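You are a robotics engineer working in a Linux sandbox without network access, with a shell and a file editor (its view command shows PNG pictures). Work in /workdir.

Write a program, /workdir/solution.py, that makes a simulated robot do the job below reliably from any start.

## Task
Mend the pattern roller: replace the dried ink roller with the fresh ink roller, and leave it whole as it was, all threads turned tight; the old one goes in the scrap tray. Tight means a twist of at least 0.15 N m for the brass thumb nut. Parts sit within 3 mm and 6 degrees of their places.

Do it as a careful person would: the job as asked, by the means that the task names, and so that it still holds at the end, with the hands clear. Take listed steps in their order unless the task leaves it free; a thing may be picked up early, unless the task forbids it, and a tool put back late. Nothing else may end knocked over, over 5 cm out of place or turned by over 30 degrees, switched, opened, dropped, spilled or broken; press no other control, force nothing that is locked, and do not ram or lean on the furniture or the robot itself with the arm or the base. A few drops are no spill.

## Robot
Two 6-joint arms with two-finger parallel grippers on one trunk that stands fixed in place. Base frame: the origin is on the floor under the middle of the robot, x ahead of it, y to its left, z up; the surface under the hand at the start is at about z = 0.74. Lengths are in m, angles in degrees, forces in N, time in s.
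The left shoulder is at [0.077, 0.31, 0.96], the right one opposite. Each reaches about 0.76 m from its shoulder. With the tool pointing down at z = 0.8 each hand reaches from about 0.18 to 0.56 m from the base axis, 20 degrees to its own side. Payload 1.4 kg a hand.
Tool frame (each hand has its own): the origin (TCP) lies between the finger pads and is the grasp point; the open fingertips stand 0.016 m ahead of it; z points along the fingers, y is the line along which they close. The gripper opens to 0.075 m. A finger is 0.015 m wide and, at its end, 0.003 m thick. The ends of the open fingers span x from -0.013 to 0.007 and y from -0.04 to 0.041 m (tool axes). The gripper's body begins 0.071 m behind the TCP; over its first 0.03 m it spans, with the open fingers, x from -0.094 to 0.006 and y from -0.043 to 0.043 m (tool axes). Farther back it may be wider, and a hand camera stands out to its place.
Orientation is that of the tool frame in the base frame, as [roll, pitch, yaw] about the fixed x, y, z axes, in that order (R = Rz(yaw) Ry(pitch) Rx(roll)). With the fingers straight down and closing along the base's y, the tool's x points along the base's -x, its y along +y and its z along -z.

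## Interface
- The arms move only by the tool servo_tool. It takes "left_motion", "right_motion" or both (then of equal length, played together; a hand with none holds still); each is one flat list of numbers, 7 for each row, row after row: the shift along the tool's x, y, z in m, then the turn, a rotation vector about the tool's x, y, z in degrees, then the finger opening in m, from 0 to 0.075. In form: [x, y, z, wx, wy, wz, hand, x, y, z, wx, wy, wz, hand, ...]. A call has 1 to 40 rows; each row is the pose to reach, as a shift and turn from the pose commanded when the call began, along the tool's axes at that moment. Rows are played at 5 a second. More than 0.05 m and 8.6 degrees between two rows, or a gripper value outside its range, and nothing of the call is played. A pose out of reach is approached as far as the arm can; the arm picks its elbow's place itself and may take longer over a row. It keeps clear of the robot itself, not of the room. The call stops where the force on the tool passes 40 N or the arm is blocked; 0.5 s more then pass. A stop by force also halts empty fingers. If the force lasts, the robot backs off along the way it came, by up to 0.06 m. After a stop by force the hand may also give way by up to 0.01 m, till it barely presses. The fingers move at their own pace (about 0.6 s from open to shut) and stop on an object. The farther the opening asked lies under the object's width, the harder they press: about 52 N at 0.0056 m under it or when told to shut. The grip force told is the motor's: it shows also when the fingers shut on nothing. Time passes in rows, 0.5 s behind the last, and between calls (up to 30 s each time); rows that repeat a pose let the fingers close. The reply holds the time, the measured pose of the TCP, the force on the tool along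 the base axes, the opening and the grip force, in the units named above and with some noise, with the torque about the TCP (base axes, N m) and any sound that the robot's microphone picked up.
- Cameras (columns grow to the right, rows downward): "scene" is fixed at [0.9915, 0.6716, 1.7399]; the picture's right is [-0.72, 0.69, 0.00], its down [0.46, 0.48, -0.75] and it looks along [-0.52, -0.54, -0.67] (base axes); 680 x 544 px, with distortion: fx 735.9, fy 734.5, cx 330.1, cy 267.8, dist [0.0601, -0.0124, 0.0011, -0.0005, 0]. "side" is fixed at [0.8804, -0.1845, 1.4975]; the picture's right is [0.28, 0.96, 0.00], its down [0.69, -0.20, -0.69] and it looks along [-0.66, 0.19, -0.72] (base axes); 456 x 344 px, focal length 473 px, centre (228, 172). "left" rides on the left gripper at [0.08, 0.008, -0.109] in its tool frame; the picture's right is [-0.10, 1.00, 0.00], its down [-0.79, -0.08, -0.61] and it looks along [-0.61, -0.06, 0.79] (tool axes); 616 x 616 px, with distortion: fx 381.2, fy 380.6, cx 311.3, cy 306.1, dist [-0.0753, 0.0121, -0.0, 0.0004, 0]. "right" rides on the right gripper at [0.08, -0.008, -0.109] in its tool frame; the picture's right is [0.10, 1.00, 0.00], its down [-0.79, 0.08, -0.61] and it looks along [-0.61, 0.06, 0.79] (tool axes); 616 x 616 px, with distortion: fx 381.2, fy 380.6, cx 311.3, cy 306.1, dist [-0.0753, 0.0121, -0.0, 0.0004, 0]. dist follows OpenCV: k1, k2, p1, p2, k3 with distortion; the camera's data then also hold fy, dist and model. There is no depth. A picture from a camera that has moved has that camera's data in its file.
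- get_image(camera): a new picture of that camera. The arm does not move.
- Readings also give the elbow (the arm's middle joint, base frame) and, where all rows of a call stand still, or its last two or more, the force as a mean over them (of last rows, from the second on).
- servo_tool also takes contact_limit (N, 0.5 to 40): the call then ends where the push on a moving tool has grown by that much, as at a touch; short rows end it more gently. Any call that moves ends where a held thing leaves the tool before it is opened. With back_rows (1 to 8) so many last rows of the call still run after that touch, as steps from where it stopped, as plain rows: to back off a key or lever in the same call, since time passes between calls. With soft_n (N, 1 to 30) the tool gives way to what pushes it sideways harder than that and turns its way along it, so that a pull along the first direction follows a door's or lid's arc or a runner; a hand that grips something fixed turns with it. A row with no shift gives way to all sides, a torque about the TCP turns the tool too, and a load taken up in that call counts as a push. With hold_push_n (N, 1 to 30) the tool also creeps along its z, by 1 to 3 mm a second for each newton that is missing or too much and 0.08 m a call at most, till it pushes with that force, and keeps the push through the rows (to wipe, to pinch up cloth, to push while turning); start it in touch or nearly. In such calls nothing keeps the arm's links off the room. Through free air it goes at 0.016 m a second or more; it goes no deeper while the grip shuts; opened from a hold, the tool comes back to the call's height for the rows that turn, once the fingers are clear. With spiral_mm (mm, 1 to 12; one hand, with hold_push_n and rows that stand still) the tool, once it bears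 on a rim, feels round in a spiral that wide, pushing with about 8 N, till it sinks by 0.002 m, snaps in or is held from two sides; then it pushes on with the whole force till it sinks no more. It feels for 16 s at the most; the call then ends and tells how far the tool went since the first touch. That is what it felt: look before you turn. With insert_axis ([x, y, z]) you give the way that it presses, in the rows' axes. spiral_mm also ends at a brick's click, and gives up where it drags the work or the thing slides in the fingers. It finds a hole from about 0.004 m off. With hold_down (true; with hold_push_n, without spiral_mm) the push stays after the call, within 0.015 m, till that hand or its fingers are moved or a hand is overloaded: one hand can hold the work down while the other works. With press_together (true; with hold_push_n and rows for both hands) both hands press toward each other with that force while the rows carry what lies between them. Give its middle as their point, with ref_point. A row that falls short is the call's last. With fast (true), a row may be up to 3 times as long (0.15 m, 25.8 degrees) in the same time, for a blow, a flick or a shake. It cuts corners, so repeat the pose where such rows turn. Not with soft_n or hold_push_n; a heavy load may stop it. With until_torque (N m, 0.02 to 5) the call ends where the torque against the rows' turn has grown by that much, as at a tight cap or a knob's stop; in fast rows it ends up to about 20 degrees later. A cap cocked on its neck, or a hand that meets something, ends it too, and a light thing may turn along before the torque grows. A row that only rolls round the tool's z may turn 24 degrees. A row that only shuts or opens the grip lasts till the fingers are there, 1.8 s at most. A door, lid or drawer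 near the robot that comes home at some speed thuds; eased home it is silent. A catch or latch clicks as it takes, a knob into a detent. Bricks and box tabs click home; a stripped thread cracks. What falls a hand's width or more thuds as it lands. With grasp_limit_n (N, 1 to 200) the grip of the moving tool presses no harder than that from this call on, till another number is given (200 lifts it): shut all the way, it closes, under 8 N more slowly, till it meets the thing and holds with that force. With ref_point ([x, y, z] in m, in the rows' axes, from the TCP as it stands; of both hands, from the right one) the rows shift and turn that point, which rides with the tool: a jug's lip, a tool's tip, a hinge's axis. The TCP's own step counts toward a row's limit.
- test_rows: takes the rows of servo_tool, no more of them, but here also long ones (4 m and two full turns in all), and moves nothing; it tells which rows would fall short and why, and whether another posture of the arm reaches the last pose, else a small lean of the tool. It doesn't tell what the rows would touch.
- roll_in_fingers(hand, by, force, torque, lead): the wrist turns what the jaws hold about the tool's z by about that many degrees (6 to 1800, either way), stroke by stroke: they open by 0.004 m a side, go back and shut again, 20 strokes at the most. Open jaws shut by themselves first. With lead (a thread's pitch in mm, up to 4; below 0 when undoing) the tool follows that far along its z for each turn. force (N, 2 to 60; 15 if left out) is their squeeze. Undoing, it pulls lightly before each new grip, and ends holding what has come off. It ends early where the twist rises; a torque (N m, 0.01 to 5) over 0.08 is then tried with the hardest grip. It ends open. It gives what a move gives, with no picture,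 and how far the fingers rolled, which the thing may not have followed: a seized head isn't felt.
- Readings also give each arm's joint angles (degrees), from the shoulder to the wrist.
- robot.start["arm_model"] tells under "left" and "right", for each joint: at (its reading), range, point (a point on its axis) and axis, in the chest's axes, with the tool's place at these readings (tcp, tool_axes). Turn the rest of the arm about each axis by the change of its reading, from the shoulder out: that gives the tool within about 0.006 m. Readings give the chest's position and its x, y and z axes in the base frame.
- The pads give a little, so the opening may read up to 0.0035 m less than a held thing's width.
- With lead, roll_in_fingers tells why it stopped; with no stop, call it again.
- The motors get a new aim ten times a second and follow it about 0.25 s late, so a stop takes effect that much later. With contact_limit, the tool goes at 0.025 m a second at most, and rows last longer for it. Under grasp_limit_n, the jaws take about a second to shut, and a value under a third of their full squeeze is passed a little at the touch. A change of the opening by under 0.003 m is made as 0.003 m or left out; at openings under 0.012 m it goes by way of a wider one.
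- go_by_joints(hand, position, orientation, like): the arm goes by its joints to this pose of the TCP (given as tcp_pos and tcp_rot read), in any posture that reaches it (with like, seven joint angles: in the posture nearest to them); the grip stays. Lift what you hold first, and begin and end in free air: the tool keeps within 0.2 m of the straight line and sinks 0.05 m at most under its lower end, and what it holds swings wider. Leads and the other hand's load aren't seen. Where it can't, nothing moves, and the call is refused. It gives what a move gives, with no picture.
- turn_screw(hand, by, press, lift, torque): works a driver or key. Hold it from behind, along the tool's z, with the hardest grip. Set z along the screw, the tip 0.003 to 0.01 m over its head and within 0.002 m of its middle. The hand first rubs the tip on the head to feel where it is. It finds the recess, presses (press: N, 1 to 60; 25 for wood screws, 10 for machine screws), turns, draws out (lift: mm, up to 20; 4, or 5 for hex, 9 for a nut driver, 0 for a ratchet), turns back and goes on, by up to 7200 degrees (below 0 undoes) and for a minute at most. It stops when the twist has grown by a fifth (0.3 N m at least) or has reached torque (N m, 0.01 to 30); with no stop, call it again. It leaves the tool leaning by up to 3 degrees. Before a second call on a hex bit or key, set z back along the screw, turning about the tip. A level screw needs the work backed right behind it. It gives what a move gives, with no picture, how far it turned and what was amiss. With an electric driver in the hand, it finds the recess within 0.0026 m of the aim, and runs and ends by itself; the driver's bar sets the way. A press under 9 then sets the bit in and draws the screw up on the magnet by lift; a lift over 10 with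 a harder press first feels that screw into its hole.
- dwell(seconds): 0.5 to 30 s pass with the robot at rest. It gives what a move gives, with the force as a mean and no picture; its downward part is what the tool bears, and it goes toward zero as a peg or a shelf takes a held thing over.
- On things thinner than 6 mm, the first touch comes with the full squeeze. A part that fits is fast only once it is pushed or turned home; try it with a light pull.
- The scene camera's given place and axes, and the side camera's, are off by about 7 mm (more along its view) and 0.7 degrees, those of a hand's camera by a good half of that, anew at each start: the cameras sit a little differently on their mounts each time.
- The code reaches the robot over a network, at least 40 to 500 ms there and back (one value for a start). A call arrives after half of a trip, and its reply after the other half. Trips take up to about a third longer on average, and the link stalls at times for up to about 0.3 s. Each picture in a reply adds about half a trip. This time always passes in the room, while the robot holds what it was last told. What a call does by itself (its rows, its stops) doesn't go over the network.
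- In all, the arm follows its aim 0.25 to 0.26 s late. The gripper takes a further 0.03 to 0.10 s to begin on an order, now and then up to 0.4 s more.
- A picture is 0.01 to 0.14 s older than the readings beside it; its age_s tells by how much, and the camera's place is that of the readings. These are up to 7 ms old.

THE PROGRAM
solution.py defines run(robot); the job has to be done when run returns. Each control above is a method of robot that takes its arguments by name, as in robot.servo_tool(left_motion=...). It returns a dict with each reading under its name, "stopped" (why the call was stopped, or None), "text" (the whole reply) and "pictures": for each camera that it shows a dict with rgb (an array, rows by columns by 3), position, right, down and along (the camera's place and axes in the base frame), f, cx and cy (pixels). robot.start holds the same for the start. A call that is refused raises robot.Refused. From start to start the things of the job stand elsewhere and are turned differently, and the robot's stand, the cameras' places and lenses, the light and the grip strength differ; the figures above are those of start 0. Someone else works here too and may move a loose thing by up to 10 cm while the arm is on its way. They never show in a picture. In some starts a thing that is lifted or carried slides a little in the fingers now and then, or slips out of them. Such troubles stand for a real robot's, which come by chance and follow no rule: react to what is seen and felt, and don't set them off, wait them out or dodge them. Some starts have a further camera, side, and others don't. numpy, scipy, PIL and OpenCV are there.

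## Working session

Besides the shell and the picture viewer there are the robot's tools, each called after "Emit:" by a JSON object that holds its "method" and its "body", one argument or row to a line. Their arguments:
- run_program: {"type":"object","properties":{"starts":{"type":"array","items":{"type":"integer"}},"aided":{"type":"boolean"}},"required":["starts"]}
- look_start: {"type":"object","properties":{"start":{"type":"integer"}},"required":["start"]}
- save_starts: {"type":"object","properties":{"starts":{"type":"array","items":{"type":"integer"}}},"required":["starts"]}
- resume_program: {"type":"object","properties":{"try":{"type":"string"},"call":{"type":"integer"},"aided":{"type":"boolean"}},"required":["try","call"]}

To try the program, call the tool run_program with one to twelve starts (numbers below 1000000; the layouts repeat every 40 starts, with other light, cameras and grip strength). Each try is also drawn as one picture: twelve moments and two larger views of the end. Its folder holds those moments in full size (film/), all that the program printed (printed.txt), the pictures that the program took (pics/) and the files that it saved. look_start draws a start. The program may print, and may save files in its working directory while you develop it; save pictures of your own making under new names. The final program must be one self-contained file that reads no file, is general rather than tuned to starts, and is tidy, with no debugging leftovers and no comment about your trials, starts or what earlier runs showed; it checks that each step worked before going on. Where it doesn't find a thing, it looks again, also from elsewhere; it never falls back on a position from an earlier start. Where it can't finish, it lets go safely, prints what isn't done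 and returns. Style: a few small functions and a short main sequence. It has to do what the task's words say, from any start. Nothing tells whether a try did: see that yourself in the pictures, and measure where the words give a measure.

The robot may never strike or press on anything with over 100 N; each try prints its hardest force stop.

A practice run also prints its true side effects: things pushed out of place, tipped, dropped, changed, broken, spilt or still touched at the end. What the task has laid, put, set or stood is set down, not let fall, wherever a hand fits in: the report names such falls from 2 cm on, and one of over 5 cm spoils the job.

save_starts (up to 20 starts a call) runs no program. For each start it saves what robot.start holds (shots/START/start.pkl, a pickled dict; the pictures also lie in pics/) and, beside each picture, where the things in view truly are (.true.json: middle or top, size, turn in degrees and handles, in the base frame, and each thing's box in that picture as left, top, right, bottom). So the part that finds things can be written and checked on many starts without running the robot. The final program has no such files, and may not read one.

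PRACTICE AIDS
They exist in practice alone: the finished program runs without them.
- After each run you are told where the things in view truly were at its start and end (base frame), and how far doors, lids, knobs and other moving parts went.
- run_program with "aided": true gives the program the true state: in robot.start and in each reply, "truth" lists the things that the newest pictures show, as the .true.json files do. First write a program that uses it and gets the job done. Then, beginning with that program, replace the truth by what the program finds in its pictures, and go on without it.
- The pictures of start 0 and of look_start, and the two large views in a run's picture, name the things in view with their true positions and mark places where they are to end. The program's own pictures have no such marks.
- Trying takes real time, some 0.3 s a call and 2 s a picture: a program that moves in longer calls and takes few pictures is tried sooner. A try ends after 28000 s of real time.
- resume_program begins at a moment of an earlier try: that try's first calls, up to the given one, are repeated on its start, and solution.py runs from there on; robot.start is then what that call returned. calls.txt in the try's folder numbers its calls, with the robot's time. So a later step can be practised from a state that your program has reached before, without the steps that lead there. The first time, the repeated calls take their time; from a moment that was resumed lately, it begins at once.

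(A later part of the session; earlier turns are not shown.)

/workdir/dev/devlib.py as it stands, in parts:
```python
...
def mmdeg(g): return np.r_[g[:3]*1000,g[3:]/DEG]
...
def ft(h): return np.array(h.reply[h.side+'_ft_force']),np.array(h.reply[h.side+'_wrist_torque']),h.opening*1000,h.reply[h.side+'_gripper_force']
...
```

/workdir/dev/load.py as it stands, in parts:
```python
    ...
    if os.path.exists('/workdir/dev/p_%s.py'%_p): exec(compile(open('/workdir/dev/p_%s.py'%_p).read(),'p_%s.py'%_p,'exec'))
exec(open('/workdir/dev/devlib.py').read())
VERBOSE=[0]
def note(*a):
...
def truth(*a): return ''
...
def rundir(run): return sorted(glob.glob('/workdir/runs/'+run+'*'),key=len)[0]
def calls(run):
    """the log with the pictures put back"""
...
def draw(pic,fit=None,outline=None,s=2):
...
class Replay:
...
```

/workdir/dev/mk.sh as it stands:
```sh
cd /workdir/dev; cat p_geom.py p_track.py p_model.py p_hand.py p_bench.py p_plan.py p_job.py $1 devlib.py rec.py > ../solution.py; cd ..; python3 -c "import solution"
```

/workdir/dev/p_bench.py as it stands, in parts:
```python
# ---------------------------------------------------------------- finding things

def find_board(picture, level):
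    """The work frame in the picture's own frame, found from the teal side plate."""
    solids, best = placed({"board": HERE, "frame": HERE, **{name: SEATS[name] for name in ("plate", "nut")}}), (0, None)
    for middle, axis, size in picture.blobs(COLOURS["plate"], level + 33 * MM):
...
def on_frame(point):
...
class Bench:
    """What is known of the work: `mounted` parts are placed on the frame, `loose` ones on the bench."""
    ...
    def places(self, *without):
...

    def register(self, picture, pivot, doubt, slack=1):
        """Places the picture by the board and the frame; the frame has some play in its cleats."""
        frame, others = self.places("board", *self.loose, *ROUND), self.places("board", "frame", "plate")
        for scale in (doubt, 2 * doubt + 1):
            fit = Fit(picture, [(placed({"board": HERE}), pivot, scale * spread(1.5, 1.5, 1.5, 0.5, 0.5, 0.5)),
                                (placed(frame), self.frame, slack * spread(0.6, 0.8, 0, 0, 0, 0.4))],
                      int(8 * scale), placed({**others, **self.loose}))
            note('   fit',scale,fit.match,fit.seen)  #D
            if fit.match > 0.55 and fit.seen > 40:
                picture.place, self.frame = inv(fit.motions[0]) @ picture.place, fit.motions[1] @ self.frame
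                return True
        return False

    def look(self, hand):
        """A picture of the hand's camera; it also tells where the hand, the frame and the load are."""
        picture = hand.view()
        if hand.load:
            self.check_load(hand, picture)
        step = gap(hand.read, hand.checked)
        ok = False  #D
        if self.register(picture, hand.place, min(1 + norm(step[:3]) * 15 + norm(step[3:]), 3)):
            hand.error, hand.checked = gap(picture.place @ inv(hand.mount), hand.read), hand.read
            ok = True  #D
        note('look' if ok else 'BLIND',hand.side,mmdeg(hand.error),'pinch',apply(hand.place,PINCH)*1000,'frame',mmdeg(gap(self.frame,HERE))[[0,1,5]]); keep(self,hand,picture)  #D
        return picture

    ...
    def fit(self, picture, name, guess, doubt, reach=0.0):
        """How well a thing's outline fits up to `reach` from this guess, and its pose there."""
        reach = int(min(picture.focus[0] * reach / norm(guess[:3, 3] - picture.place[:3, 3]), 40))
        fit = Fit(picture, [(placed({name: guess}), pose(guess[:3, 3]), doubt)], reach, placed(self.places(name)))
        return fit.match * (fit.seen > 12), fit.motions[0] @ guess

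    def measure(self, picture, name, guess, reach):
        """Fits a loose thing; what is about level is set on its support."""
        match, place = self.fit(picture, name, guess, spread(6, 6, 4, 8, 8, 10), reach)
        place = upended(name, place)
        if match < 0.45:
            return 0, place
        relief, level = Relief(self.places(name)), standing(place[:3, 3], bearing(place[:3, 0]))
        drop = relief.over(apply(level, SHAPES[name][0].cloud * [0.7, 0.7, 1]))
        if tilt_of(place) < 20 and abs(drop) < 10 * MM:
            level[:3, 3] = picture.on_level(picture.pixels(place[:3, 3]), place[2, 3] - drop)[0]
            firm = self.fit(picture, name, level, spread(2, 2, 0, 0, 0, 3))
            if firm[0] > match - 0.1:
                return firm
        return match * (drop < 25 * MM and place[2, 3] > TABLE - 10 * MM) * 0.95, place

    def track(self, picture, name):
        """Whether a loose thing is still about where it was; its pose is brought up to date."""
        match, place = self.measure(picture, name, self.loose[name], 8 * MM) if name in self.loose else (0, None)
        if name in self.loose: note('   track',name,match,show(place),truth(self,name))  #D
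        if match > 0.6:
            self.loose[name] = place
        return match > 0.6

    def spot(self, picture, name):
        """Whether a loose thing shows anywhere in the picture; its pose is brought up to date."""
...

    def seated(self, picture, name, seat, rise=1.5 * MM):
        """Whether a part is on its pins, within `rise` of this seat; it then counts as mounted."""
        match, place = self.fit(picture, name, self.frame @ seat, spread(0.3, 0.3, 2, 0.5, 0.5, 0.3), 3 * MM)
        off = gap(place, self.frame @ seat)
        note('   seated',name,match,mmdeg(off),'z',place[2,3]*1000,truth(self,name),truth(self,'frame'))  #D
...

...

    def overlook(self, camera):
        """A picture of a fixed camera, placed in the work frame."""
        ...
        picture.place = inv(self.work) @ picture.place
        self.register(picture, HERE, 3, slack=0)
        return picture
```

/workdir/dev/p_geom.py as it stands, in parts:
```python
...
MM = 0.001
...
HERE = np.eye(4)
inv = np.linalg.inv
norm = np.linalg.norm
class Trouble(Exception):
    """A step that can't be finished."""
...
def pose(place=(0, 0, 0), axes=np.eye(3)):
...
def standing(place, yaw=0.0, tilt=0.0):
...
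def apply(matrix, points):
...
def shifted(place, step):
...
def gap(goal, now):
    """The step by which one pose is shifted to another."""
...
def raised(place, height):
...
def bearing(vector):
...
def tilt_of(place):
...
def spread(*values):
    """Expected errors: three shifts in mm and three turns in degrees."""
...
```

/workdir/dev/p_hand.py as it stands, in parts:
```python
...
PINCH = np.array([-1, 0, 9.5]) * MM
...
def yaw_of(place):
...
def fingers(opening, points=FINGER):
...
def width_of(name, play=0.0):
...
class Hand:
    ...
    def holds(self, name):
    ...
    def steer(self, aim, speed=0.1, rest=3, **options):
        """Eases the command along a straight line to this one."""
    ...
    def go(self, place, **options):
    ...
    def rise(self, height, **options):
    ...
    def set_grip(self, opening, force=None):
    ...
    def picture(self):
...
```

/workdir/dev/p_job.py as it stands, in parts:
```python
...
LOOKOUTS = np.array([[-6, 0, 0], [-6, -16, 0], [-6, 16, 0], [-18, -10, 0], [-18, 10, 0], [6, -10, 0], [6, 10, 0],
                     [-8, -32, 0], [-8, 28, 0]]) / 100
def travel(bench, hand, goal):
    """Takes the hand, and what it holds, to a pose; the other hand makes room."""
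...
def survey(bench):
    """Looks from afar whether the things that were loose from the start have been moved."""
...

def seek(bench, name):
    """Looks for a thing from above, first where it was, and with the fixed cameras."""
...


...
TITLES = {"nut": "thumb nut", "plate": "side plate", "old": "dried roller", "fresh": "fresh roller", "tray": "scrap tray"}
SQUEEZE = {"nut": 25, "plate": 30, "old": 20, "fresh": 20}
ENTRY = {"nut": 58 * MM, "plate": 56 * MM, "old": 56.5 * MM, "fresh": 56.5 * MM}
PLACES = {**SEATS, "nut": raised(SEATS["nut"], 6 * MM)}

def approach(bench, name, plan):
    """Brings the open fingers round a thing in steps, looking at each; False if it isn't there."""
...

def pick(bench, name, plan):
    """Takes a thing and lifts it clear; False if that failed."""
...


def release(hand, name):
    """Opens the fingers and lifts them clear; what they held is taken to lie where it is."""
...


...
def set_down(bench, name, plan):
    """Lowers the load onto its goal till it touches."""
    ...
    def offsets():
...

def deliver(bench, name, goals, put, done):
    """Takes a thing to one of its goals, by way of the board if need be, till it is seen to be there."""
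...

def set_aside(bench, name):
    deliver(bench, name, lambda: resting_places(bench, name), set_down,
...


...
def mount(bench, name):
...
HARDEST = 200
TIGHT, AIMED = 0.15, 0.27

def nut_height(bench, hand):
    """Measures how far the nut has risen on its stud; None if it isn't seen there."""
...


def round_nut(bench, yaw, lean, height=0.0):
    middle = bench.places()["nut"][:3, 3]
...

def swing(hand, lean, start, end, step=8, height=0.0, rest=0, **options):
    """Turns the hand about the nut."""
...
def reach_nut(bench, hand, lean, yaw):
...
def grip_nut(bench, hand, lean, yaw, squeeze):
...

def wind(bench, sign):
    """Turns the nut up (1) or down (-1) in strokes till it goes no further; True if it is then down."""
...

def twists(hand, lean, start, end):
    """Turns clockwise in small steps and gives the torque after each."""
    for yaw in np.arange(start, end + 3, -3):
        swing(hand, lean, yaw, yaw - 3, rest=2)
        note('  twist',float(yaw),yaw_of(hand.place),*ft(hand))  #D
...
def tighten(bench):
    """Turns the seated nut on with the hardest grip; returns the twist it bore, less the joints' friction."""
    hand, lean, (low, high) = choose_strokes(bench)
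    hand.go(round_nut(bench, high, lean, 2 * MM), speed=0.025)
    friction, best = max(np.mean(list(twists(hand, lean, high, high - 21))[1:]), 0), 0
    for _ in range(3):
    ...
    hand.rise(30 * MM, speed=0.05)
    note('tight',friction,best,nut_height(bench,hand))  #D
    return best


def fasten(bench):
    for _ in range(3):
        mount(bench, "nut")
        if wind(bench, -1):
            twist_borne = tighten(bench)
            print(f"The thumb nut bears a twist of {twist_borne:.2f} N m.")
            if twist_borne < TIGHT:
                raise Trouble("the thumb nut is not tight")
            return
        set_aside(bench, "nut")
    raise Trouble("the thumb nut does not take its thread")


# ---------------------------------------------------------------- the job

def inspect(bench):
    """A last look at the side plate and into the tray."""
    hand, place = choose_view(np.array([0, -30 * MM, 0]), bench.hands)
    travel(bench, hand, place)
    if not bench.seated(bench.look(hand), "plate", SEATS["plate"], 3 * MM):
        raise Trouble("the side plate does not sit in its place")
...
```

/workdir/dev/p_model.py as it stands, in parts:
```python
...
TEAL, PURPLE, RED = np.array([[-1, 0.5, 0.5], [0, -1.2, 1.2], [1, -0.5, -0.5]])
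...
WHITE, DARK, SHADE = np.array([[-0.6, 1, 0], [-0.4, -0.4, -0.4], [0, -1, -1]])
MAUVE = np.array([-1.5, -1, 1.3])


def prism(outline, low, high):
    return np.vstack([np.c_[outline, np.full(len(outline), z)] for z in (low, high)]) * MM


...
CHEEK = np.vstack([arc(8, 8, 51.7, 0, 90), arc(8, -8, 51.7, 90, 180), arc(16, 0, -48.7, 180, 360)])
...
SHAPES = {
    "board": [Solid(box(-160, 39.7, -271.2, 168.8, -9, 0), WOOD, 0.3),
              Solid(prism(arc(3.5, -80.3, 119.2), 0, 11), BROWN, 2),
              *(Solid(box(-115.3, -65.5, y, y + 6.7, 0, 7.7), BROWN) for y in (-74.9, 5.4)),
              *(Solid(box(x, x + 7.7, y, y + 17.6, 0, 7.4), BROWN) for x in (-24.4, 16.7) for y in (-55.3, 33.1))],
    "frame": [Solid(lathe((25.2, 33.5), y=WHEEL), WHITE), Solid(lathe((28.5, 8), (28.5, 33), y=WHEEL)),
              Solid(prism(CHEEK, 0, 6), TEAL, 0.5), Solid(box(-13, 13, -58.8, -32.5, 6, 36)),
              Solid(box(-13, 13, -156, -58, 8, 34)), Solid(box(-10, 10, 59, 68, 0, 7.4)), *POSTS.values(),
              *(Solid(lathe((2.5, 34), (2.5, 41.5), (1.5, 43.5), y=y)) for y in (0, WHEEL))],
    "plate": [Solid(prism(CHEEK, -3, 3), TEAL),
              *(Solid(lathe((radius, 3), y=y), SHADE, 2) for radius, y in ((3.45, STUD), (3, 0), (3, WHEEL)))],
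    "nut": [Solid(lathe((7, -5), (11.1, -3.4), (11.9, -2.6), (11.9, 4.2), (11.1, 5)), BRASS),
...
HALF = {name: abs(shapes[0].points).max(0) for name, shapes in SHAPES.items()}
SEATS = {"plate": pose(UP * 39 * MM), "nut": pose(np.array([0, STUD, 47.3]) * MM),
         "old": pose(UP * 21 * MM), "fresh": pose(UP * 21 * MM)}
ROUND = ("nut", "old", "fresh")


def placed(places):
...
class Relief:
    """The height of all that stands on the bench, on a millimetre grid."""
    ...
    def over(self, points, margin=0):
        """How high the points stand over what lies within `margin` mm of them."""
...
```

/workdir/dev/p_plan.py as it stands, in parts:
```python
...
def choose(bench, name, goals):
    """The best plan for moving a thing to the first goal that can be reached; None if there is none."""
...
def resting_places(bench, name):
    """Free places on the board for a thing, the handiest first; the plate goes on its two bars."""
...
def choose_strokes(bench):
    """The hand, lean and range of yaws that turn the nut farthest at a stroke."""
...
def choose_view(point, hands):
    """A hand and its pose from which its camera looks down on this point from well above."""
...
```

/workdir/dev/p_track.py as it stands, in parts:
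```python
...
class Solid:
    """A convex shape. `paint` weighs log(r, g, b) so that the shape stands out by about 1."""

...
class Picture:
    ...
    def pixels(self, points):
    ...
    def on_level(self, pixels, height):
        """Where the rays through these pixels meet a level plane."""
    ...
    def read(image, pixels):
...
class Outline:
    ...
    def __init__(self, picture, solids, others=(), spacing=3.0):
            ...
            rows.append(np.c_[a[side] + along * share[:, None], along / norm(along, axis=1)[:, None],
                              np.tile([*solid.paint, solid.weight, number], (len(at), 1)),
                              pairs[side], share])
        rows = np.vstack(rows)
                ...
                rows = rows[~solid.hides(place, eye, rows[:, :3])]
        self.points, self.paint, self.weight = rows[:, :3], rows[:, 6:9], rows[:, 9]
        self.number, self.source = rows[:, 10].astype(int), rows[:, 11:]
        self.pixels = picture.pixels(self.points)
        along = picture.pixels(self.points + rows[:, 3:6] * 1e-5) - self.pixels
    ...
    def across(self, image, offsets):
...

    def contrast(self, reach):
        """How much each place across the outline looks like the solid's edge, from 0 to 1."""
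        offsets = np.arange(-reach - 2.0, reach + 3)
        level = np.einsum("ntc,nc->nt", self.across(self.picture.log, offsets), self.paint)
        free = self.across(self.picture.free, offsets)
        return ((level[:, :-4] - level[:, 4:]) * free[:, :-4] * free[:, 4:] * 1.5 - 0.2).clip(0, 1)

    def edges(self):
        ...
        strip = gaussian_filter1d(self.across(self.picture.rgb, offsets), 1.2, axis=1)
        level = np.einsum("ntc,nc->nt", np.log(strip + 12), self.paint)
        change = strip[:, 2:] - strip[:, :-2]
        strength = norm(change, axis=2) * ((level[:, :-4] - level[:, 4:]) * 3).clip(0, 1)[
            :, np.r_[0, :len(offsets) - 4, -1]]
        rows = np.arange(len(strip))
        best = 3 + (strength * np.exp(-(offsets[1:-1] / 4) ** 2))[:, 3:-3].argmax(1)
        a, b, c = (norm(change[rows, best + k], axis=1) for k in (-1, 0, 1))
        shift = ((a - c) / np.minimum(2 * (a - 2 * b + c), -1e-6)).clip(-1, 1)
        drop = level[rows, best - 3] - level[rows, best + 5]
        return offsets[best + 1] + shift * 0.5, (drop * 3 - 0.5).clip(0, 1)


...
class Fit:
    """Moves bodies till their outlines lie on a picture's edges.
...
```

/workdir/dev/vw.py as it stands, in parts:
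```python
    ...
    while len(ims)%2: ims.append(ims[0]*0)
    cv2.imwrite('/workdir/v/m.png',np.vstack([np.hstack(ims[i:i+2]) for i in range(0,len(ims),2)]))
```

```bash
cd /workdir/dev; mkdir -p bak; cp p_*.py bak/; python3 - <<'EOF'
import re
def sub(f,a,b,n=1):
    s=open(f).read(); assert s.count(a)>=1,(f,a); open(f,'w').write(s.replace(a,b) if n==0 else s.replace(a,b,n))
f='p_track.py'
sub(f,'''    """A convex shape. `paint` weighs log(r, g, b) so that the shape stands out by about 1."""''',
'''    """A convex shape. `paint` holds one or two weightings of log(r, g, b) that make it stand out by about 1."""''')
sub(f,'''np.tile([*solid.paint, solid.weight, number], (len(at), 1)),
                              pairs[side], share])''','''np.tile([*np.resize(solid.paint, 6), solid.weight, number], (len(at), 1))])''')
sub(f,'''        self.points, self.paint, self.weight = rows[:, :3], rows[:, 6:9], rows[:, 9]
        self.number, self.source = rows[:, 10].astype(int), rows[:, 11:]
''','''        self.points, self.paint = rows[:, :3], rows[:, 6:12].reshape(-1, 2, 3)
        self.weight, self.number = rows[:, 12], rows[:, 13].astype(int)
''')
sub(f,'''    def contrast(self, reach):''','''    def drops(self, strip, span):
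        """How much the paint falls off outward, over `span` places of a strip of log colours."""
        level = np.einsum("ntc,nkc->knt", strip, self.paint)
        return (level[..., :-span] - level[..., span:]).max(0)

    def contrast(self, reach):''')
sub(f,'''        level = np.einsum("ntc,nc->nt", self.across(self.picture.log, offsets), self.paint)
        free = self.across(self.picture.free, offsets)
        return ((level[:, :-4] - level[:, 4:]) * free[:, :-4] * free[:, 4:] * 1.5 - 0.2).clip(0, 1)
''','''        drops, free = self.drops(self.across(self.picture.log, offsets), 4), self.across(self.picture.free, offsets)
        return (drops * free[:, :-4] * free[:, 4:] * 1.5 - 0.2).clip(0, 1)
''')
sub(f,'''        level = np.einsum("ntc,nc->nt", np.log(strip + 12), self.paint)
        change = strip[:, 2:] - strip[:, :-2]
        strength = norm(change, axis=2) * ((level[:, :-4] - level[:, 4:]) * 3).clip(0, 1)[
            :, np.r_[0, :len(offsets) - 4, -1]]
        rows = np.arange(len(strip))
        best = 3 + (strength * np.exp(-(offsets[1:-1] / 4) ** 2))[:, 3:-3].argmax(1)
        a, b, c = (norm(change[rows, best + k], axis=1) for k in (-1, 0, 1))
        shift = ((a - c) / np.minimum(2 * (a - 2 * b + c), -1e-6)).clip(-1, 1)
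        drop = level[rows, best - 3] - level[rows, best + 5]
        return offsets[best + 1] + shift * 0.5, (drop * 3 - 0.5).clip(0, 1)
''','''        logs, change = np.log(strip + 12), norm(strip[:, 2:] - strip[:, :-2], axis=2)
        strength = change[:, 3:-3] * (self.drops(logs, 4)[:, 2:-2] * 3).clip(0, 1)
        rows, best = np.arange(len(strip)), (strength * np.exp(-(offsets[4:-4] / 4) ** 2)).argmax(1)
        a, b, c = (change[rows, best + k] for k in (2, 3, 4))
        shift = ((a - c) / np.minimum(2 * (a - 2 * b + c), -1e-6)).clip(-1, 1)
        return offsets[best + 4] + shift * 0.5, (self.drops(logs, 8)[rows, best] * 3 - 0.5).clip(0, 1)
''')
f='p_model.py'
sub(f,'''MAUVE = np.array([-1.5, -1, 1.3])
''','''MAUVE = np.array([[-1, -1, 1.3], [-1, 0.5, 0.5]])
''')
sub(f,'''Solid(prism(CHEEK, 0, 6), TEAL, 0.5), Solid''','''Solid(prism(CHEEK, 0, 6), TEAL, 0.5), Solid(prism(CHEEK, 5.9, 6), FACE, 0.5), Solid''')
sub(f,'''[Solid(prism(CHEEK, -3, 3), TEAL),
''','''[Solid(prism(CHEEK, -3, 3), TEAL), Solid(prism(CHEEK, 2.9, 3), FACE),
''')
sub(f,'''

def prism(''','''FACE = np.array([TEAL, -SHADE])


def prism(''')
EOF
export OMP_NUM_THREADS=1 OPENBLAS_NUM_THREADS=1
time (python3 reg.py frame 015_start1 015_start3 & python3 reg.py frame 013 012_start0 015_start18 015_start23; wait); time (python3 reg.py track 015_start1 015_start3 & python3 reg.py track 015_start18 015_start23 013; wait)
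```

```text
015_start1 n 109 bias [-0.43  0.44] sd [0.51 0.32] match [0.67 0.71 0.87] bad [(305, 2.2)]
015_start3 n 80 bias [-0.42  0.43] sd [0.35 0.57] match [0.6  0.72 0.85] bad []
013 n 54 bias [0.04 0.11] sd [0.08 0.09] match [0.81 0.91 0.93] bad []
012_start0 n 120 bias [0.29 0.23] sd [0.53 0.45] match [0.7  0.77 0.82] bad []
015_start18 n 38 bias [-0.2   0.33] sd [0.45 0.37] match [0.59 0.73 0.8 ] bad []
015_start23 n 32 bias [ 0.2  -0.09] sd [0.38 0.27] match [0.63 0.72 0.8 ] bad []
015_start18 nut vis 4 miss [] wrong [] med 1.1
015_start18 plate vis 8 miss [] wrong [] med 2.8
015_start18 old vis 1 miss [] wrong [] med 1.6
015_start18 fresh vis 34 miss [117, 122, 172, 177] wrong [(104, 6)] med 1.0
015_start18 tray vis 7 miss [] wrong [] med 3.2
015_start23 nut vis 2 miss [] wrong [] med 1.2
015_start23 fresh vis 4 miss [] wrong [] med 1.3
015_start23 tray vis 1 miss [] wrong [] med 2.8
013 fresh vis 26 miss [] wrong [] med 0.4
015_start1 nut vis 15 miss [] wrong [] med 1.1
015_start1 plate vis 24 miss [] wrong [] med 1.9
015_start1 old vis 19 miss [286, 288, 291, 320] wrong [] med 3.3
015_start1 fresh vis 5 miss [] wrong [] med 1.4
015_start1 tray vis 26 miss [] wrong [(201, 7)] med 2.7
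015_start3 nut vis 7 miss [] wrong [] med 1.2
015_start3 plate vis 17 miss [] wrong [] med 2.1
015_start3 old vis 6 miss [] wrong [] med 1.9
015_start3 fresh vis 7 miss [] wrong [] med 1.2
015_start3 tray vis 23 miss [118] wrong [] med 4.1
real	0m58.347s
user	1m40.130s
sys	0m3.184s

real	0m44.606s
user	1m10.406s
sys	0m1.121s
```

```bash
cd /workdir/dev; cat > t25.py <<'EOF'
from load import *
import sys
if os.environ.get('OLD'):
    SHAPES['plate'].pop(1); SHAPES['frame'].pop(3)
for run in sys.argv[1:]:
    L=calls(run); K=pickle.load(open(rundir(run)+'/kept.pkl','rb')); R=Replay(L[0][2]); b=Bench(R); bad=[]; E=[]
    c=[x for x in L[0][2]['truth'] if x['name']=='pattern roller board'][0]['centre']; W=np.array([c[0]+.06,c[1]+.051,.749])
    for i,k in enumerate(K):
        if 'plate' not in k['mounted'] or (i%2 and run!='015_start3'): continue
        T={t['name']:t for t in L[k['call']][2]['truth']}
        if 'roller frame' not in T: continue
        t=(T['roller frame']['centre']-W)*1000+[-.3,.3,0]
        for s in range(4):
            b.work,b.mounted,b.loose=k['work'],dict(k['mounted']),dict(k['loose']); rng=np.random.default_rng(i*10+s)
            b.frame=shifted(pose([t[0]/1000,t[1]/1000+.048,0]),rng.normal(size=6)*spread(.8,.8,0,0,0,.4))
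            h=b.hands[k['side']=='right']; h.reply=[l[2] for l in L[:k['call']] if l[0]!='get_image'][-1]; h.mount=k['mount']; h.error=gap(k['tcp'],k['read']); h.checked=raised(h.read,.03*s); h.load=k['load']; h.hold=k['hold']
            R.next=L[k['call']][2]['pictures'][k['side']]
            h.error=h.error+rng.normal(size=6)*spread(1,1,1,.3,.3,.3)*(1+s/2)
            b.look(h); e=apply(b.frame,[0,-.048,0])*1000-t; E.append(e[:2])
            if norm(e[:2])>1.6: bad.append((k['call'],round(float(norm(e[:2])),1)))
    print(run,len(E),np.std(E,0),len(bad),bad[:20])
EOF
export OMP_NUM_THREADS=1 OPENBLAS_NUM_THREADS=1
OLD=1 python3 t25.py 015_start3 015_start1 015_start18 015_start23 > o1 & python3 t25.py 015_start3 015_start1 015_start18 015_start23 > o2; wait; cat o1; echo; cat o2
```

```text
015_start3 192 [0.57 0.56] 7 [(278, 1.8), (286, 2.1), (294, 2.4), (294, 2.2), (302, 2.5), (310, 2.5), (457, 1.7)]
015_start1 152 [0.51 0.44] 0 []
015_start18 56 [0.48 0.57] 2 [(122, 1.6), (136, 2.5)]
015_start23 60 [0.55 0.53] 4 [(12, 1.8), (57, 2.8), (57, 2.7), (94, 2.7)]

015_start3 192 [0.39 0.51] 2 [(411, 1.6), (411, 1.6)]
015_start1 152 [0.49 0.4 ] 0 []
015_start18 56 [0.48 0.35] 0 []
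015_start23 60 [0.35 0.33] 0 []
```

```bash
cd /workdir; grep -e ' stroke' -e 'seated nut' -e short -e tight runs/015_start1/notes.txt | awk '$1>=330' | cut -c1-170 | head -60; grep -e ' stroke' runs/015_start1/notes.txt | head -5 | cut -c1-170;  grep -e ' stroke' runs/015_start3/notes.txt | head -3 | cut -c1-170; grep -e 'seated nut' runs/015_start3/notes.txt | head -18 | awk '{printf "%s ", $(NF-4)}'; grep -c stroke runs/015*/notes.txt
```

```text
332 567s    short ["stopped in row 6 (left hand): the force on the tool changed by as much as was asked; the commanded pose now lies on the row's line, as far along as th
341 581s    short ["stopped in row 10 (left hand): the force on the tool changed by as much as was asked; the commanded pose now lies on the row's line, as far along as t
345 586s    seated nut 0.96 [-0.16  0.02 -0.5   0.   -0.04 -0.  ] z 52.80 T(1,-44,53 3/0) T(1,-48,26 -90/0)
345 586s strokes left 29 [-90.  30.]
350 596s    seated nut 0.99 [-0.15  0.07  0.21 -0.02  0.09 -0.01] z 53.01 T(1,-44,53 3/0) T(1,-48,26 -90/0)
353 604s stroke -89.77 [-2.7  3.5  0.2] [-0.03  0.   -0.01] 22.90 22.40 -> [-5.5  1.7  0.6] [ 0.04 -0.03  0.03] 22.90 22.10
356 608s    seated nut 0.95 [-0.22  0.13 -0.3  -0.04  0.09 -0.  ] z 52.71 T(0,-44,53 -115/0) T(0,-48,26 -91/0)
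359 616s stroke -89.79 [ 2.1 -2.   3.1] [-0.01 -0.03  0.02] 22.90 20.50 -> [-5.1  0.6 -0.7] [ 0.02 -0.07  0.1 ] 22.90 21.00
362 620s    seated nut 0.96 [ 0.29 -0.66 -0.07 -0.01  0.3  -0.  ] z 52.64 T(0,-44,52 127/0) T(0,-48,26 -91/0)
366 629s stroke -89.78 [-0.2  1.5  0. ] [-0.07 -0.02  0.01] 22.90 19.80 -> [-2.5  0.3  0.6] [-0.01 -0.07  0.03] 22.90 23.30
369 633s    seated nut 0.98 [ 0.27 -0.71 -0.25 -0.    0.22 -0.  ] z 52.39 T(0,-44,52 8/0) T(0,-48,26 -91/0)
372 640s stroke -89.72 [-2.3  3.   0.2] [-0.07 -0.07  0.  ] 22.90 21.40 -> [-4.9  0.9  0. ] [ 0.02 -0.03  0.04] 22.50 23.50
375 644s    seated nut 0.98 [ 0.27 -0.74 -0.31  0.04  0.17 -0.  ] z 52.07 T(0,-44,52 -109/0) T(0,-48,26 -91/0)
378 652s stroke -89.73 [ 0.7  0.4 -0.1] [ 0.03 -0.01  0.  ] 22.50 23.50 -> [ 5.  -2.3 -0.3] [ 0.11 -0.04  0.02] 22.50 23.50
381 656s    seated nut 0.96 [ 0.32 -0.72 -0.27  0.09  0.21 -0.  ] z 51.81 T(0,-44,51 133/0) T(0,-48,26 -91/0)
384 664s stroke -89.77 [ 3.5 -3.1  2.8] [ 0.06  0.05 -0.03] 22.50 22.00 -> [-5.8  2.2  0.1] [ 0.08 -0.09  0.04] 22.50 21.70
387 667s    seated nut 0.95 [ 0.28 -0.66 -0.41  0.06  0.2  -0.  ] z 51.40 T(0,-44,51 14/0) T(0,-48,26 -91/0)
390 675s stroke -89.76 [ 2.6 -2.8 -0.3] [ 0.07  0.01 -0.01] 22.50 21.60 -> [ 2.7 -2.4 -0.3] [ 0.11 -0.07  0.05] 22.50 21.60
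393 679s    seated nut 1.00 [ 0.27 -0.68 -0.32  0.09  0.22 -0.  ] z 51.08 T(0,-44,51 -105/0) T(0,-48,26 -91/0)
396 687s stroke -89.84 [-1.2  1.1  0. ] [0.02 0.02 0.  ] 22.50 22.10 -> [ 4.8 -3.3  2. ] [ 0.11 -0.04  0.08] 22.50 22.70
399 691s    seated nut 0.97 [ 0.23 -0.67 -0.33  0.08  0.1  -0.  ] z 50.75 T(0,-44,50 135/0) T(0,-48,26 -91/0)
402 699s stroke -89.87 [ 0.4 -1.5  0.4] [0.03 0.   0.  ] 22.50 21.60 -> [-4.1  1.3  0.1] [ 0.06 -0.1   0.02] 22.50 21.40
405 702s    seated nut 0.95 [ 0.27 -0.63 -0.27  0.06  0.25 -0.  ] z 50.49 T(0,-44,50 16/0) T(0,-48,26 -91/0)
408 710s stroke -89.81 [-2.7  1.6  0.4] [-0.03  0.01  0.03] 22.50 21.00 -> [-3.8  1.  -0.4] [-0.04 -0.05  0.04] 22.50 20.80
411 714s    seated nut 0.96 [-0.01 -0.35 -0.73  0.07 -0.02 -0.  ] z 49.76 T(0,-44,50 -104/0) T(0,-48,26 -90/0)
414 722s stroke -89.82 [ 2.5 -1.5  0.1] [-0.01 -0.04  0.01] 22.50 21.10 -> [-3.6  0.9 -2.3] [-0.02 -0.05  0.05] 22.50 21.80
417 726s    seated nut 0.90 [ 0.19 -0.61  0.    0.09  0.09 -0.  ] z 49.76 T(0,-44,49 136/0) T(0,-48,26 -91/0)
422 736s stroke -89.78 [-0.8  0.4 -0.4] [0.   0.   0.01] 22.50 22.00 -> [ 4.1 -2.6  3.3] [ 0.05 -0.08  0.06] 22.50 22.20
425 740s    seated nut 0.95 [ 0.08 -0.38 -0.61  0.06  0.1  -0.  ] z 49.15 T(0,-44,49 16/0) T(0,-48,26 -91/0)
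428 748s stroke -89.76 [ 3.8 -2.4  1.6] [ 0.03  0.09 -0.01] 22.50 21.30 -> [ 0.7 -0.7  1. ] [ 0.08 -0.07  0.02] 22.50 20.70
431 752s    seated nut 0.89 [ 0.15 -0.54 -0.11  0.07  0.06 -0.  ] z 49.04 T(0,-44,49 -104/0) T(0,-48,26 -91/0)
434 760s stroke -89.70 [0.  0.2 0. ] [-0.02  0.   -0.02] 22.50 20.80 -> [ 2.3 -1.3 -0.5] [ 0.09 -0.08  0.01] 22.50 20.70
437 764s    seated nut 0.87 [ 0.17 -0.59 -0.31  0.08  0.06  0.  ] z 48.73 T(0,-44,48 137/0) T(0,-48,26 -91/0)
441 773s stroke -89.68 [-3.5  2.9 -0.3] [-0.09  0.03  0.01] 22.50 22.50 -> [-4.5  0.9  0.7] [ 0.02 -0.09  0.06] 22.50 22.20
444 777s    seated nut 0.86 [ 0.23 -0.59 -0.35  0.06  0.19 -0.  ] z 48.38 T(0,-44,48 17/0) T(0,-48,26 -91/0)
447 785s stroke -89.76 [-2.3  2.4  0.4] [-0.05  0.04  0.  ] 22.50 20.80 -> [-6.   2.8 -0.3] [-0.07 -0.07  0.04] 22.50 21.40
450 788s    seated nut 0.90 [-0.05 -0.26 -0.72  0.03  0.06 -0.01] z 47.66 T(0,-44,48 -103/0) T(0,-48,26 -90/0)
450 788s strokes left 29 [-90.  30.]
567 931s    seated nut 0.71 [ 0.03 -0.19 -0.11 -0.01  0.22 -0.  ] z 47.55 T(0,-44,47 -15/0) T(-1,-48,26 -91/0)
567 931s tight 0.01 0.28 0.00
 10  19s strokes left 29 [-90.  30.]
 18  43s stroke 29.21 [1.2 0.2 1.2] [ 0.02  0.05 -0.04] 22.70 58.70 -> [-4.9  4.2 -0.4] [ 0.23  0.06 -0.03] 22.70 59.20
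 24  55s stroke 29.19 [ 3.7 -1.6  2.1] [0.05 0.06 0.01] 22.70 59.20 -> [ 1.4 -0.6  0.6] [ 0.17  0.04 -0.08] 22.70 59.40
 30  66s stroke 28.98 [-3.5  2.   0.8] [-0.02 -0.03  0.02] 22.70 58.80 -> [-5.2  3.5  1. ] [ 0.26  0.11 -0.04] 22.70 58.90
 37  78s stroke 28.97 [ 2.6 -1.8  1.9] [0.   0.06 0.02] 22.70 58.60 -> [-2.7  1.3  0.4] [ 0.16  0.02 -0.06] 22.70 58.90
 10  20s strokes left 15 [-120.   60.]
 19  50s stroke 59.58 [ 2.  -1.1  2.2] [ 0.02 -0.05  0.  ] 22.70 51.50 -> [-0.9 -0.2  0.4] [ 0.1   0.04 -0.03] 22.70 51.30
 25  64s stroke 59.35 [ 0.4 -2.1  2.8] [ 0.03 -0.08  0.02] 22.70 52.00 -> [-0.4  0.6 -0.5] [-0.04 -0.01 -0.09] 22.70 51.70
47.09 47.64 48.25 48.77 48.71 49.27 49.78 50.31 50.91 51.37 52.13 52.75 53.31 53.46 53.17 53.52 50.69 50.20 runs/015_start1/notes.txt:41
runs/015_start18/notes.txt:14
runs/015_start23/notes.txt:17
runs/015_start3/notes.txt:21
```

```bash
cd /workdir/dev; python3 - <<'EOF'
def sub(f,a,b):
    s=open(f).read(); assert s.count(a)==1,(f,s.count(a),a); open(f,'w').write(s.replace(a,b))
def cut(f,a,z,b):
    s=open(f).read(); i=s.index(a); j=s.index(z,i) if z else len(s); open(f,'w').write(s[:i]+b+s[j:])
f='p_model.py'
sub(f,'''ROUND = ("nut", "old", "fresh")
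''','''ROUND = ("nut", "old", "fresh")
THREAD = 6 * MM
''')
f='p_bench.py'
sub(f,'''# ---------------------------------------------------------------- finding things
''','''# ---------------------------------------------------------------- finding things

PLAY, LIFT = spread(0.6, 0.8, 0, 0, 0, 0.4), spread(0.3, 0.3, 3, 1.5, 1, 0.3)

''')
sub(f,'def register(self, picture, pivot, doubt, slack=1):','def register(self, picture, pivot, doubt, play):')
sub(f,'''(placed(frame), self.frame, slack * spread(0.6, 0.8, 0, 0, 0, 0.4))],
                      int(8 * scale), placed({**others, **self.loose}))''','''(placed(frame), self.frame, play)], int(8 * scale), placed(others))''')
sub(f,'def look(self, hand):','def look(self, hand, play=PLAY):')
sub(f,'norm(step[3:]), 3)):','norm(step[3:]), 3), play):')
sub(f,'self.register(picture, HERE, 3, slack=0)','self.register(picture, HERE, 3, 0 * PLAY)')
sub(f,'''        return fit.match * (fit.seen > 12), fit.motions[0] @ guess
''','''        if fit.seen <= 12:
            return 0, guess
        inside = fit.outline.across(picture.log, np.array([-3.0]))[:, 0]
        mistaken = name in ("old", "fresh") and (np.percentile(inside @ PURPLE, 70) > 0.45) != (name == "fresh")
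        if name in ("old", "fresh") and fit.match>.6: INK.append((name,np.percentile(inside @ PURPLE, 70)))  #D
        return fit.match * (not mistaken), fit.motions[0] @ guess
''')
cut(f,'        if match < 0.45:','    def track','''        if match < 0.45:
            return 0, place
        relief = Relief({"board": HERE} if name == "tray" else self.places(name))
        level = standing(place[:3, 3], bearing(place[:3, 0]))
        drop = relief.over(apply(level, SHAPES[name][0].cloud * [0.7, 0.7, 1]))
        if tilt_of(place) < 20 and abs(drop) < 10 * MM:
            level[:3, 3] = picture.on_level(picture.pixels(place[:3, 3]), place[2, 3] - drop)[0]
            firm = self.fit(picture, name, level, spread(2, 2, 0, 0, 0, 3))
            if firm[0] > match - 0.1:
                return firm
        buried = relief.over(place[None, :3, 3]) < -5 * MM - HALF[name][2]
        return 0 if buried or drop > 25 * MM else 0.95 * match, place

''')
cut(f,'    def seated','    def overlook','''    def seated(self, picture, name):
        """Whether a part is on its pins, the nut anywhere on its thread; it then counts as mounted."""
        half = THREAD / 2 * (name == "nut")
        seat = self.frame @ raised(SEATS[name], half)
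        match, place = self.fit(picture, name, seat, spread(0.3, 0.3, 2 + half / MM, 0.5, 0.5, 0.3), 3 * MM + half)
        off = gap(place, seat)
        note('   seated',name,match,mmdeg(off),'z',place[2,3]*1000,truth(self,name),truth(self,'frame'))  #D
        if match < 0.55 or norm(off[:2]) > 1.8 * MM or abs(off[2]) > 2 * MM + half or tilt_of(place) > 2.5:
            return False
        self.loose.pop(name, None)
        self.mounted[name] = raised(SEATS[name], half + np.clip(off[2], -half, half))
        return True

''')
f='devlib.py'
open(f,'a').write('INK=[]\n')
f='p_job.py'
cut(f,'def seek(','# ------','''def clues(bench, name, last):
    """Where to look for a thing: where it was, where the fixed cameras show it, and all round."""
    yield last
    for camera in bench.cameras:
        if bench.spot(bench.overlook(camera), name):
            yield bench.loose.pop(name)[:3, 3]
    yield from LOOKOUTS


def seek(bench, name):
    """Forgets where a thing was and looks for it from above."""
    last = bench.places().get(name, pose(LOOKOUTS[0]))[:3, 3]
    bench.loose.pop(name, None)
    bench.mounted.pop(name, None)
    for point in clues(bench, name, last):
        hand, place = choose_view(point * [1, 1, 0], [hand for hand in bench.hands if hand.load] or bench.hands)
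        if hand:
            travel(bench, hand, place)
            picture = bench.look(hand)
            if name in SEATS and on_frame(last) and bench.seated(picture, name) or bench.spot(picture, name):
                return
    raise Trouble(f"the {TITLES[name]} is nowhere to be seen")


def confirm(bench, hand, name):
    """Looks where a thing has come to rest."""
    picture = bench.look(hand)
    if not (on_frame(bench.places()[name][:3, 3]) and bench.seated(picture, name) or bench.track(picture, name)):
        seek(bench, name)


''')
sub(f,'''raised(SEATS["nut"], 6 * MM)}''','''raised(SEATS["nut"], THREAD)}''')
cut(f,'def pick(','def release','''def comes_free(bench, hand):
    """Lifts the load a little; False, and it is lowered again, if the frame comes up with it."""
    frame, start, point = bench.frame, hand.aim, (hand.place @ hand.hold)[:3, 3]
    for _ in range(5):
        hand.rise(4 * MM, speed=0.02, rest=2)
        bench.look(hand, LIFT)
        lift, bench.frame = (apply(bench.frame @ inv(frame), point) - point)[2], frame
        note('   lifted?',np.array([0,(hand.place @ hand.hold)[2, 3] - point[2],lift])*1000,truth(bench,hand.load),truth(bench,'frame'))  #D
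        if lift > 2.5 * MM:
            hand.steer(raised(start, -1 * MM), speed=0.01)
            return False
        if (hand.place @ hand.hold)[2, 3] > point[2] + 4.5 * MM:
            break
    return True


def pick(bench, name, plan):
    """Shuts the fingers on a thing and lifts it off its pins; False if that failed."""
    hand = plan.hand
    hand.set_grip(0, SQUEEZE[name])
    note('gripped',name,*ft(hand))  #D
    if not hand.holds(name):
        return False
    bench.track(bench.look(hand), name)
    place = bench.places()[name]
    hand.load, hand.hold = name, inv(hand.place) @ place
    note('hold',name,mmdeg(gap(place,pose(apply(hand.place,PINCH))))[:3])  #D
    bench.mounted.pop(name, None)
    bench.loose.pop(name, None)
    if on_frame(place[:3, 3]):
        if not comes_free(bench, hand):
            return False
        hand.rise(ENTRY[name] + 6 * MM - (hand.place @ hand.hold)[2, 3], speed=0.025, rest=0)
    return True


''')
cut(f,'def deliver(','def set_aside','''def move(bench, name, plan, put):
    """Picks a thing, puts it and lets go; what won't go to its goal is put back."""
    origin = bench.places()[name]
    try:
        if pick(bench, name, plan):
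            back = plan._replace(put=plan.hand.place, goal=origin)
            if not put(bench, name, plan):
                set_down(bench, name, back)
    except Slip:
        note('SLIP',name,truth(bench,name))  #D
        print(f"The {TITLES[name]} slipped out of the fingers.")
    release(plan.hand, name)
    confirm(bench, plan.hand, name)


def deliver(bench, name, goals, put, done):
    """Takes a thing to one of its goals, by way of the board if need be, till it is seen to be there."""
    if name not in bench.places():
        seek(bench, name)
    for _ in range(12):
        if done():
            return
        if name == "nut" and name in bench.mounted and not unscrew(bench):
            continue
        survey(bench)
        upright = tilt_of(bench.places()[name]) < 6
        direct = choose(bench, name, goals()) if upright or put is not slide_on else None
        plan = direct or choose(bench, name, resting_places(bench, name))
        if plan is None:
            seek(bench, name)
        elif approach(bench, name, plan):
            move(bench, name, plan, put if direct else set_down)
    if not done():
        raise Trouble(f"the {TITLES[name]} could not be brought to its place")


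''')
cut(f,'def nut_height','def round_nut','''def nut_height(bench):
    """How far the nut stands above its seat, in mm and so in turns."""
    return (bench.places()["nut"] - SEATS["nut"])[2, 3] / MM


''')
cut(f,'def wind(','def twists','''def wind(bench, turns):
    """Turns the nut in strokes, up or, till it bears, down; True if it is then still on its stud."""
    hand, lean, yaws = choose_strokes(bench)
    start, end = yaws if turns > 0 else yaws[::-1]
    reach_nut(bench, hand, lean, start)
    for _ in range(int(np.ceil(turns * 360 / (end - start)))):
        bench.look(hand)
        grip_nut(bench, hand, lean, start, HARDEST if turns > 0 else 25)
        before = ft(hand)  #D
        free = hand.holds("nut") and swing(hand, lean, start, end, **({} if turns > 0 else {"until_torque": TIGHT}))
        height = nut_height(bench) + (yaw_of(hand.place) - start) / 360
        note('stroke',yaw_of(hand.place),*before,'->',*ft(hand),height,truth(bench,'nut'))  #D
        bench.mounted["nut"] = raised(SEATS["nut"], np.clip(height * MM, 0, THREAD))
        done = not hand.holds("nut") or turns < 0 and not free and height < 1.5
        hand.set_grip(width_of("nut", 9 * MM))
        if done:
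            break
        swing(hand, lean, yaw_of(hand.place), start, 20, 1.5 * MM, rest=3, fast=True)
    hand.rise(20 * MM, speed=0.05)
    confirm(bench, hand, "nut")
    return "nut" in bench.mounted


def unscrew(bench):
    """Winds the nut off its thread; True if it is then seen to ride high on the stud."""
    return wind(bench, THREAD / MM + 1 - nut_height(bench)) and nut_height(bench) > 3.5


''')
sub(f,'''    hand.go(round_nut(bench, high, lean, 2 * MM), speed=0.025)
    friction''','''    reach_nut(bench, hand, lean, high)
    friction''')
sub(f,'''def twists(hand, lean, start, end):''','''def twists(hand, lean, start, end, height=0.0):''')
sub(f,'''yaw, yaw - 3, rest=2)''','''yaw, yaw - 3, height=height, rest=2)''')
sub(f,'''high, high - 21))''','''high, high - 21, 4 * MM))''')
sub(f,'''    note('tight',friction,best,nut_height(bench,hand))  #D
''','''    confirm(bench, hand, "nut")
    note('tight',friction,best,nut_height(bench))  #D
''')
cut(f,'def fasten(','# ------','''def fasten(bench):
    """Puts the nut on, winds it down and tightens it; it is put on anew if it doesn't take its thread."""
    for _ in range(5):
        mount(bench, "nut")
        if not wind(bench, -nut_height(bench) - 1.5):
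            continue
        if nut_height(bench) > 4:
            set_aside(bench, "nut")
            continue
        twist_borne = tighten(bench)
        print(f"The thumb nut bears a twist of {twist_borne:.2f} N m.")
        if twist_borne > 1.4 * TIGHT:
            return
    raise Trouble("the thumb nut is not tight")


''')
sub(f,'''bench.seated(bench.look(hand), "plate", SEATS["plate"], 3 * MM)''','''bench.seated(bench.look(hand), "plate")''')
EOF
export OMP_NUM_THREADS=1 OPENBLAS_NUM_THREADS=1
echo "print('ink',{n:np.percentile([v for k,v in INK if k==n] or [0],[0,2,50,98,100]) for n in('old','fresh')})" >> reg.py
time (STEP=2 python3 reg.py spot 015_start1 015_start3 >o1 & python3 reg.py spot 015_start18 015_start23 >o2; wait; cat o1 o2)
```

```text
015_start1 nut vis 6 miss [] wrong [] med 1.1
015_start1 plate vis 11 miss [215, 286, 291] wrong [(243, 22)] med 1.9
015_start1 old vis 10 miss [286, 333, 574] wrong [(249, 342), (291, 197), (314, 46)] med 3.1
015_start1 fresh vis 3 miss [] wrong [(279, 6)] med 0.9
015_start1 tray vis 14 miss [314] wrong [(201, 7), (215, 21), (291, 279)] med 4.1
015_start3 nut vis 3 miss [] wrong [(144, 7)] med 1.7
015_start3 plate vis 7 miss [] wrong [(159, 20)] med 2.1
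015_start3 old vis 3 miss [] wrong [(185, 361), (211, 186), (264, 254), (294, 391)] med 1.8
015_start3 fresh vis 4 miss [] wrong [] med 1.2
015_start3 tray vis 12 miss [] wrong [(22, 22), (34, 22), (46, 21), (58, 16), (70, 16), (82, 18), (94, 17), (253, 12), (457, 6)] med 2.8
ink {'old': array([-0.19, -0.18,  0.03,  0.87,  0.87]), 'fresh': array([0.53, 0.53, 0.65, 1.01, 1.04])}
015_start18 nut vis 4 miss [] wrong [] med 0.8
015_start18 plate vis 10 miss [152, 156, 162, 170, 172] wrong [(154, 16)] med 2.7
015_start18 old vis 2 miss [] wrong [] med 3.4
015_start18 fresh vis 35 miss [21, 33, 39, 71, 85, 117, 122, 172, 177] wrong [(13, 9), (15, 12), (27, 10), (45, 12), (58, 8), (65, 11), (77, 9), (98, 12), (109, 10), (170, 8)] med 1.0
015_start18 tray vis 7 miss [] wrong [] med 3.1
015_start23 nut vis 2 miss [] wrong [] med 1.2
015_start23 plate vis 2 miss [] wrong [] med 2.6
015_start23 fresh vis 4 miss [] wrong [(147, 26), (152, 26)] med 2.2
015_start23 tray vis 19 miss [] wrong [] med 4.2
ink {'old': array([-0.1 , -0.08,  0.05,  0.55,  0.68]), 'fresh': array([0.13, 0.54, 0.74, 1.22, 1.26])}
real	1m53.841s
user	2m51.815s
sys	0m5.028s
```

```bash
cd /workdir/dev; cat > t26.py <<'EOF'
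from load import *
import sys
ims=[]
for arg in sys.argv[1:]:
    run,c,n=arg.split(':'); c=int(c)
    L=calls(run); K=pickle.load(open(rundir(run)+'/kept.pkl','rb')); R=Replay(L[0][2]); b=Bench(R); k=[k for k in K if k['call']==c][0]
    b.work,b.frame,b.mounted,b.loose=k['work'],k['frame'],dict(k['mounted']),dict(k['loose'])
    h=b.hands[k['side']=='right']; h.reply=[l[2] for l in L[:c] if l[0]!='get_image'][-1]; h.mount=k['mount']; h.error=gap(k['tcp'],k['read']); h.checked=h.read; h.load=k['load']; h.hold=k['hold']
    R.next=L[c][2]['pictures'][k['side']]; pic=b.look(h); old=b.loose.pop(n,None); VERBOSE[0]=1; print(arg,end=' '); ok=b.spot(pic,n); VERBOSE[0]=0
    if not ok: print('none')
    p=b.loose[n] if ok else old
    f=Fit(pic,[(placed({n:p}),pose(p[:3,3]),spread(.1,.1,.1,.1,.1,.1))],0,placed(b.places(n)))
    im=draw(pic,f,s=2); q=(pic.pixels(p[:3,3])*2).astype(int); x=np.clip(q[0]-190,0,im.shape[1]-380); y=np.clip(q[1]-190,0,im.shape[0]-380)
    im=im[y:y+380,x:x+380].copy(); cv2.putText(im,'%d %s %.2f %d'%(c,n,f.match,f.seen),(5,20),0,.7,(0,255,255),2); ims.append(im)
while len(ims)%4: ims.append(ims[0]*0)
cv2.imwrite('/workdir/v/m.png',np.vstack([np.hstack(ims[i:i+4]) for i in range(0,len(ims),4)]))
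EOF
python3 t26.py 015_start1:249:old 015_start1:291:old 015_start1:314:old 015_start1:574:old 015_start1:291:tray 015_start3:185:old 015_start3:211:old 015_start3:264:old 015_start3:294:old 015_start3:22:tray 015_start18:156:plate 015_start18:27:fresh
```

```text
015_start1:249:old    spot old 0.70 [-251.2   73.8   17.2  -69.3   81.1] 
015_start1:291:old    spot old 0.87 [ 24.2 -45.3  21.8 156.2  82.5] 
015_start1:314:old    spot old 0.63 [ -70.1 -262.3   14.3 -170.7   87.3] 
015_start1:574:old none
015_start1:291:tray    spot tray 0.81 [-351.5 -172.5   10.4   20.6    7.1] 
015_start3:185:old none
015_start3:211:old    spot old 0.65 [-202.9  -81.7   18.3   89.1   88.9] 
015_start3:264:old none
015_start3:294:old none
015_start3:22:tray    spot tray 0.95 [ -71.9 -193.9   17.9   50.5   22.9] 
015_start18:156:plate none
015_start18:27:fresh    spot fresh 0.73 [ 50.9 -18.    9.5   4.8  13.7] 
```

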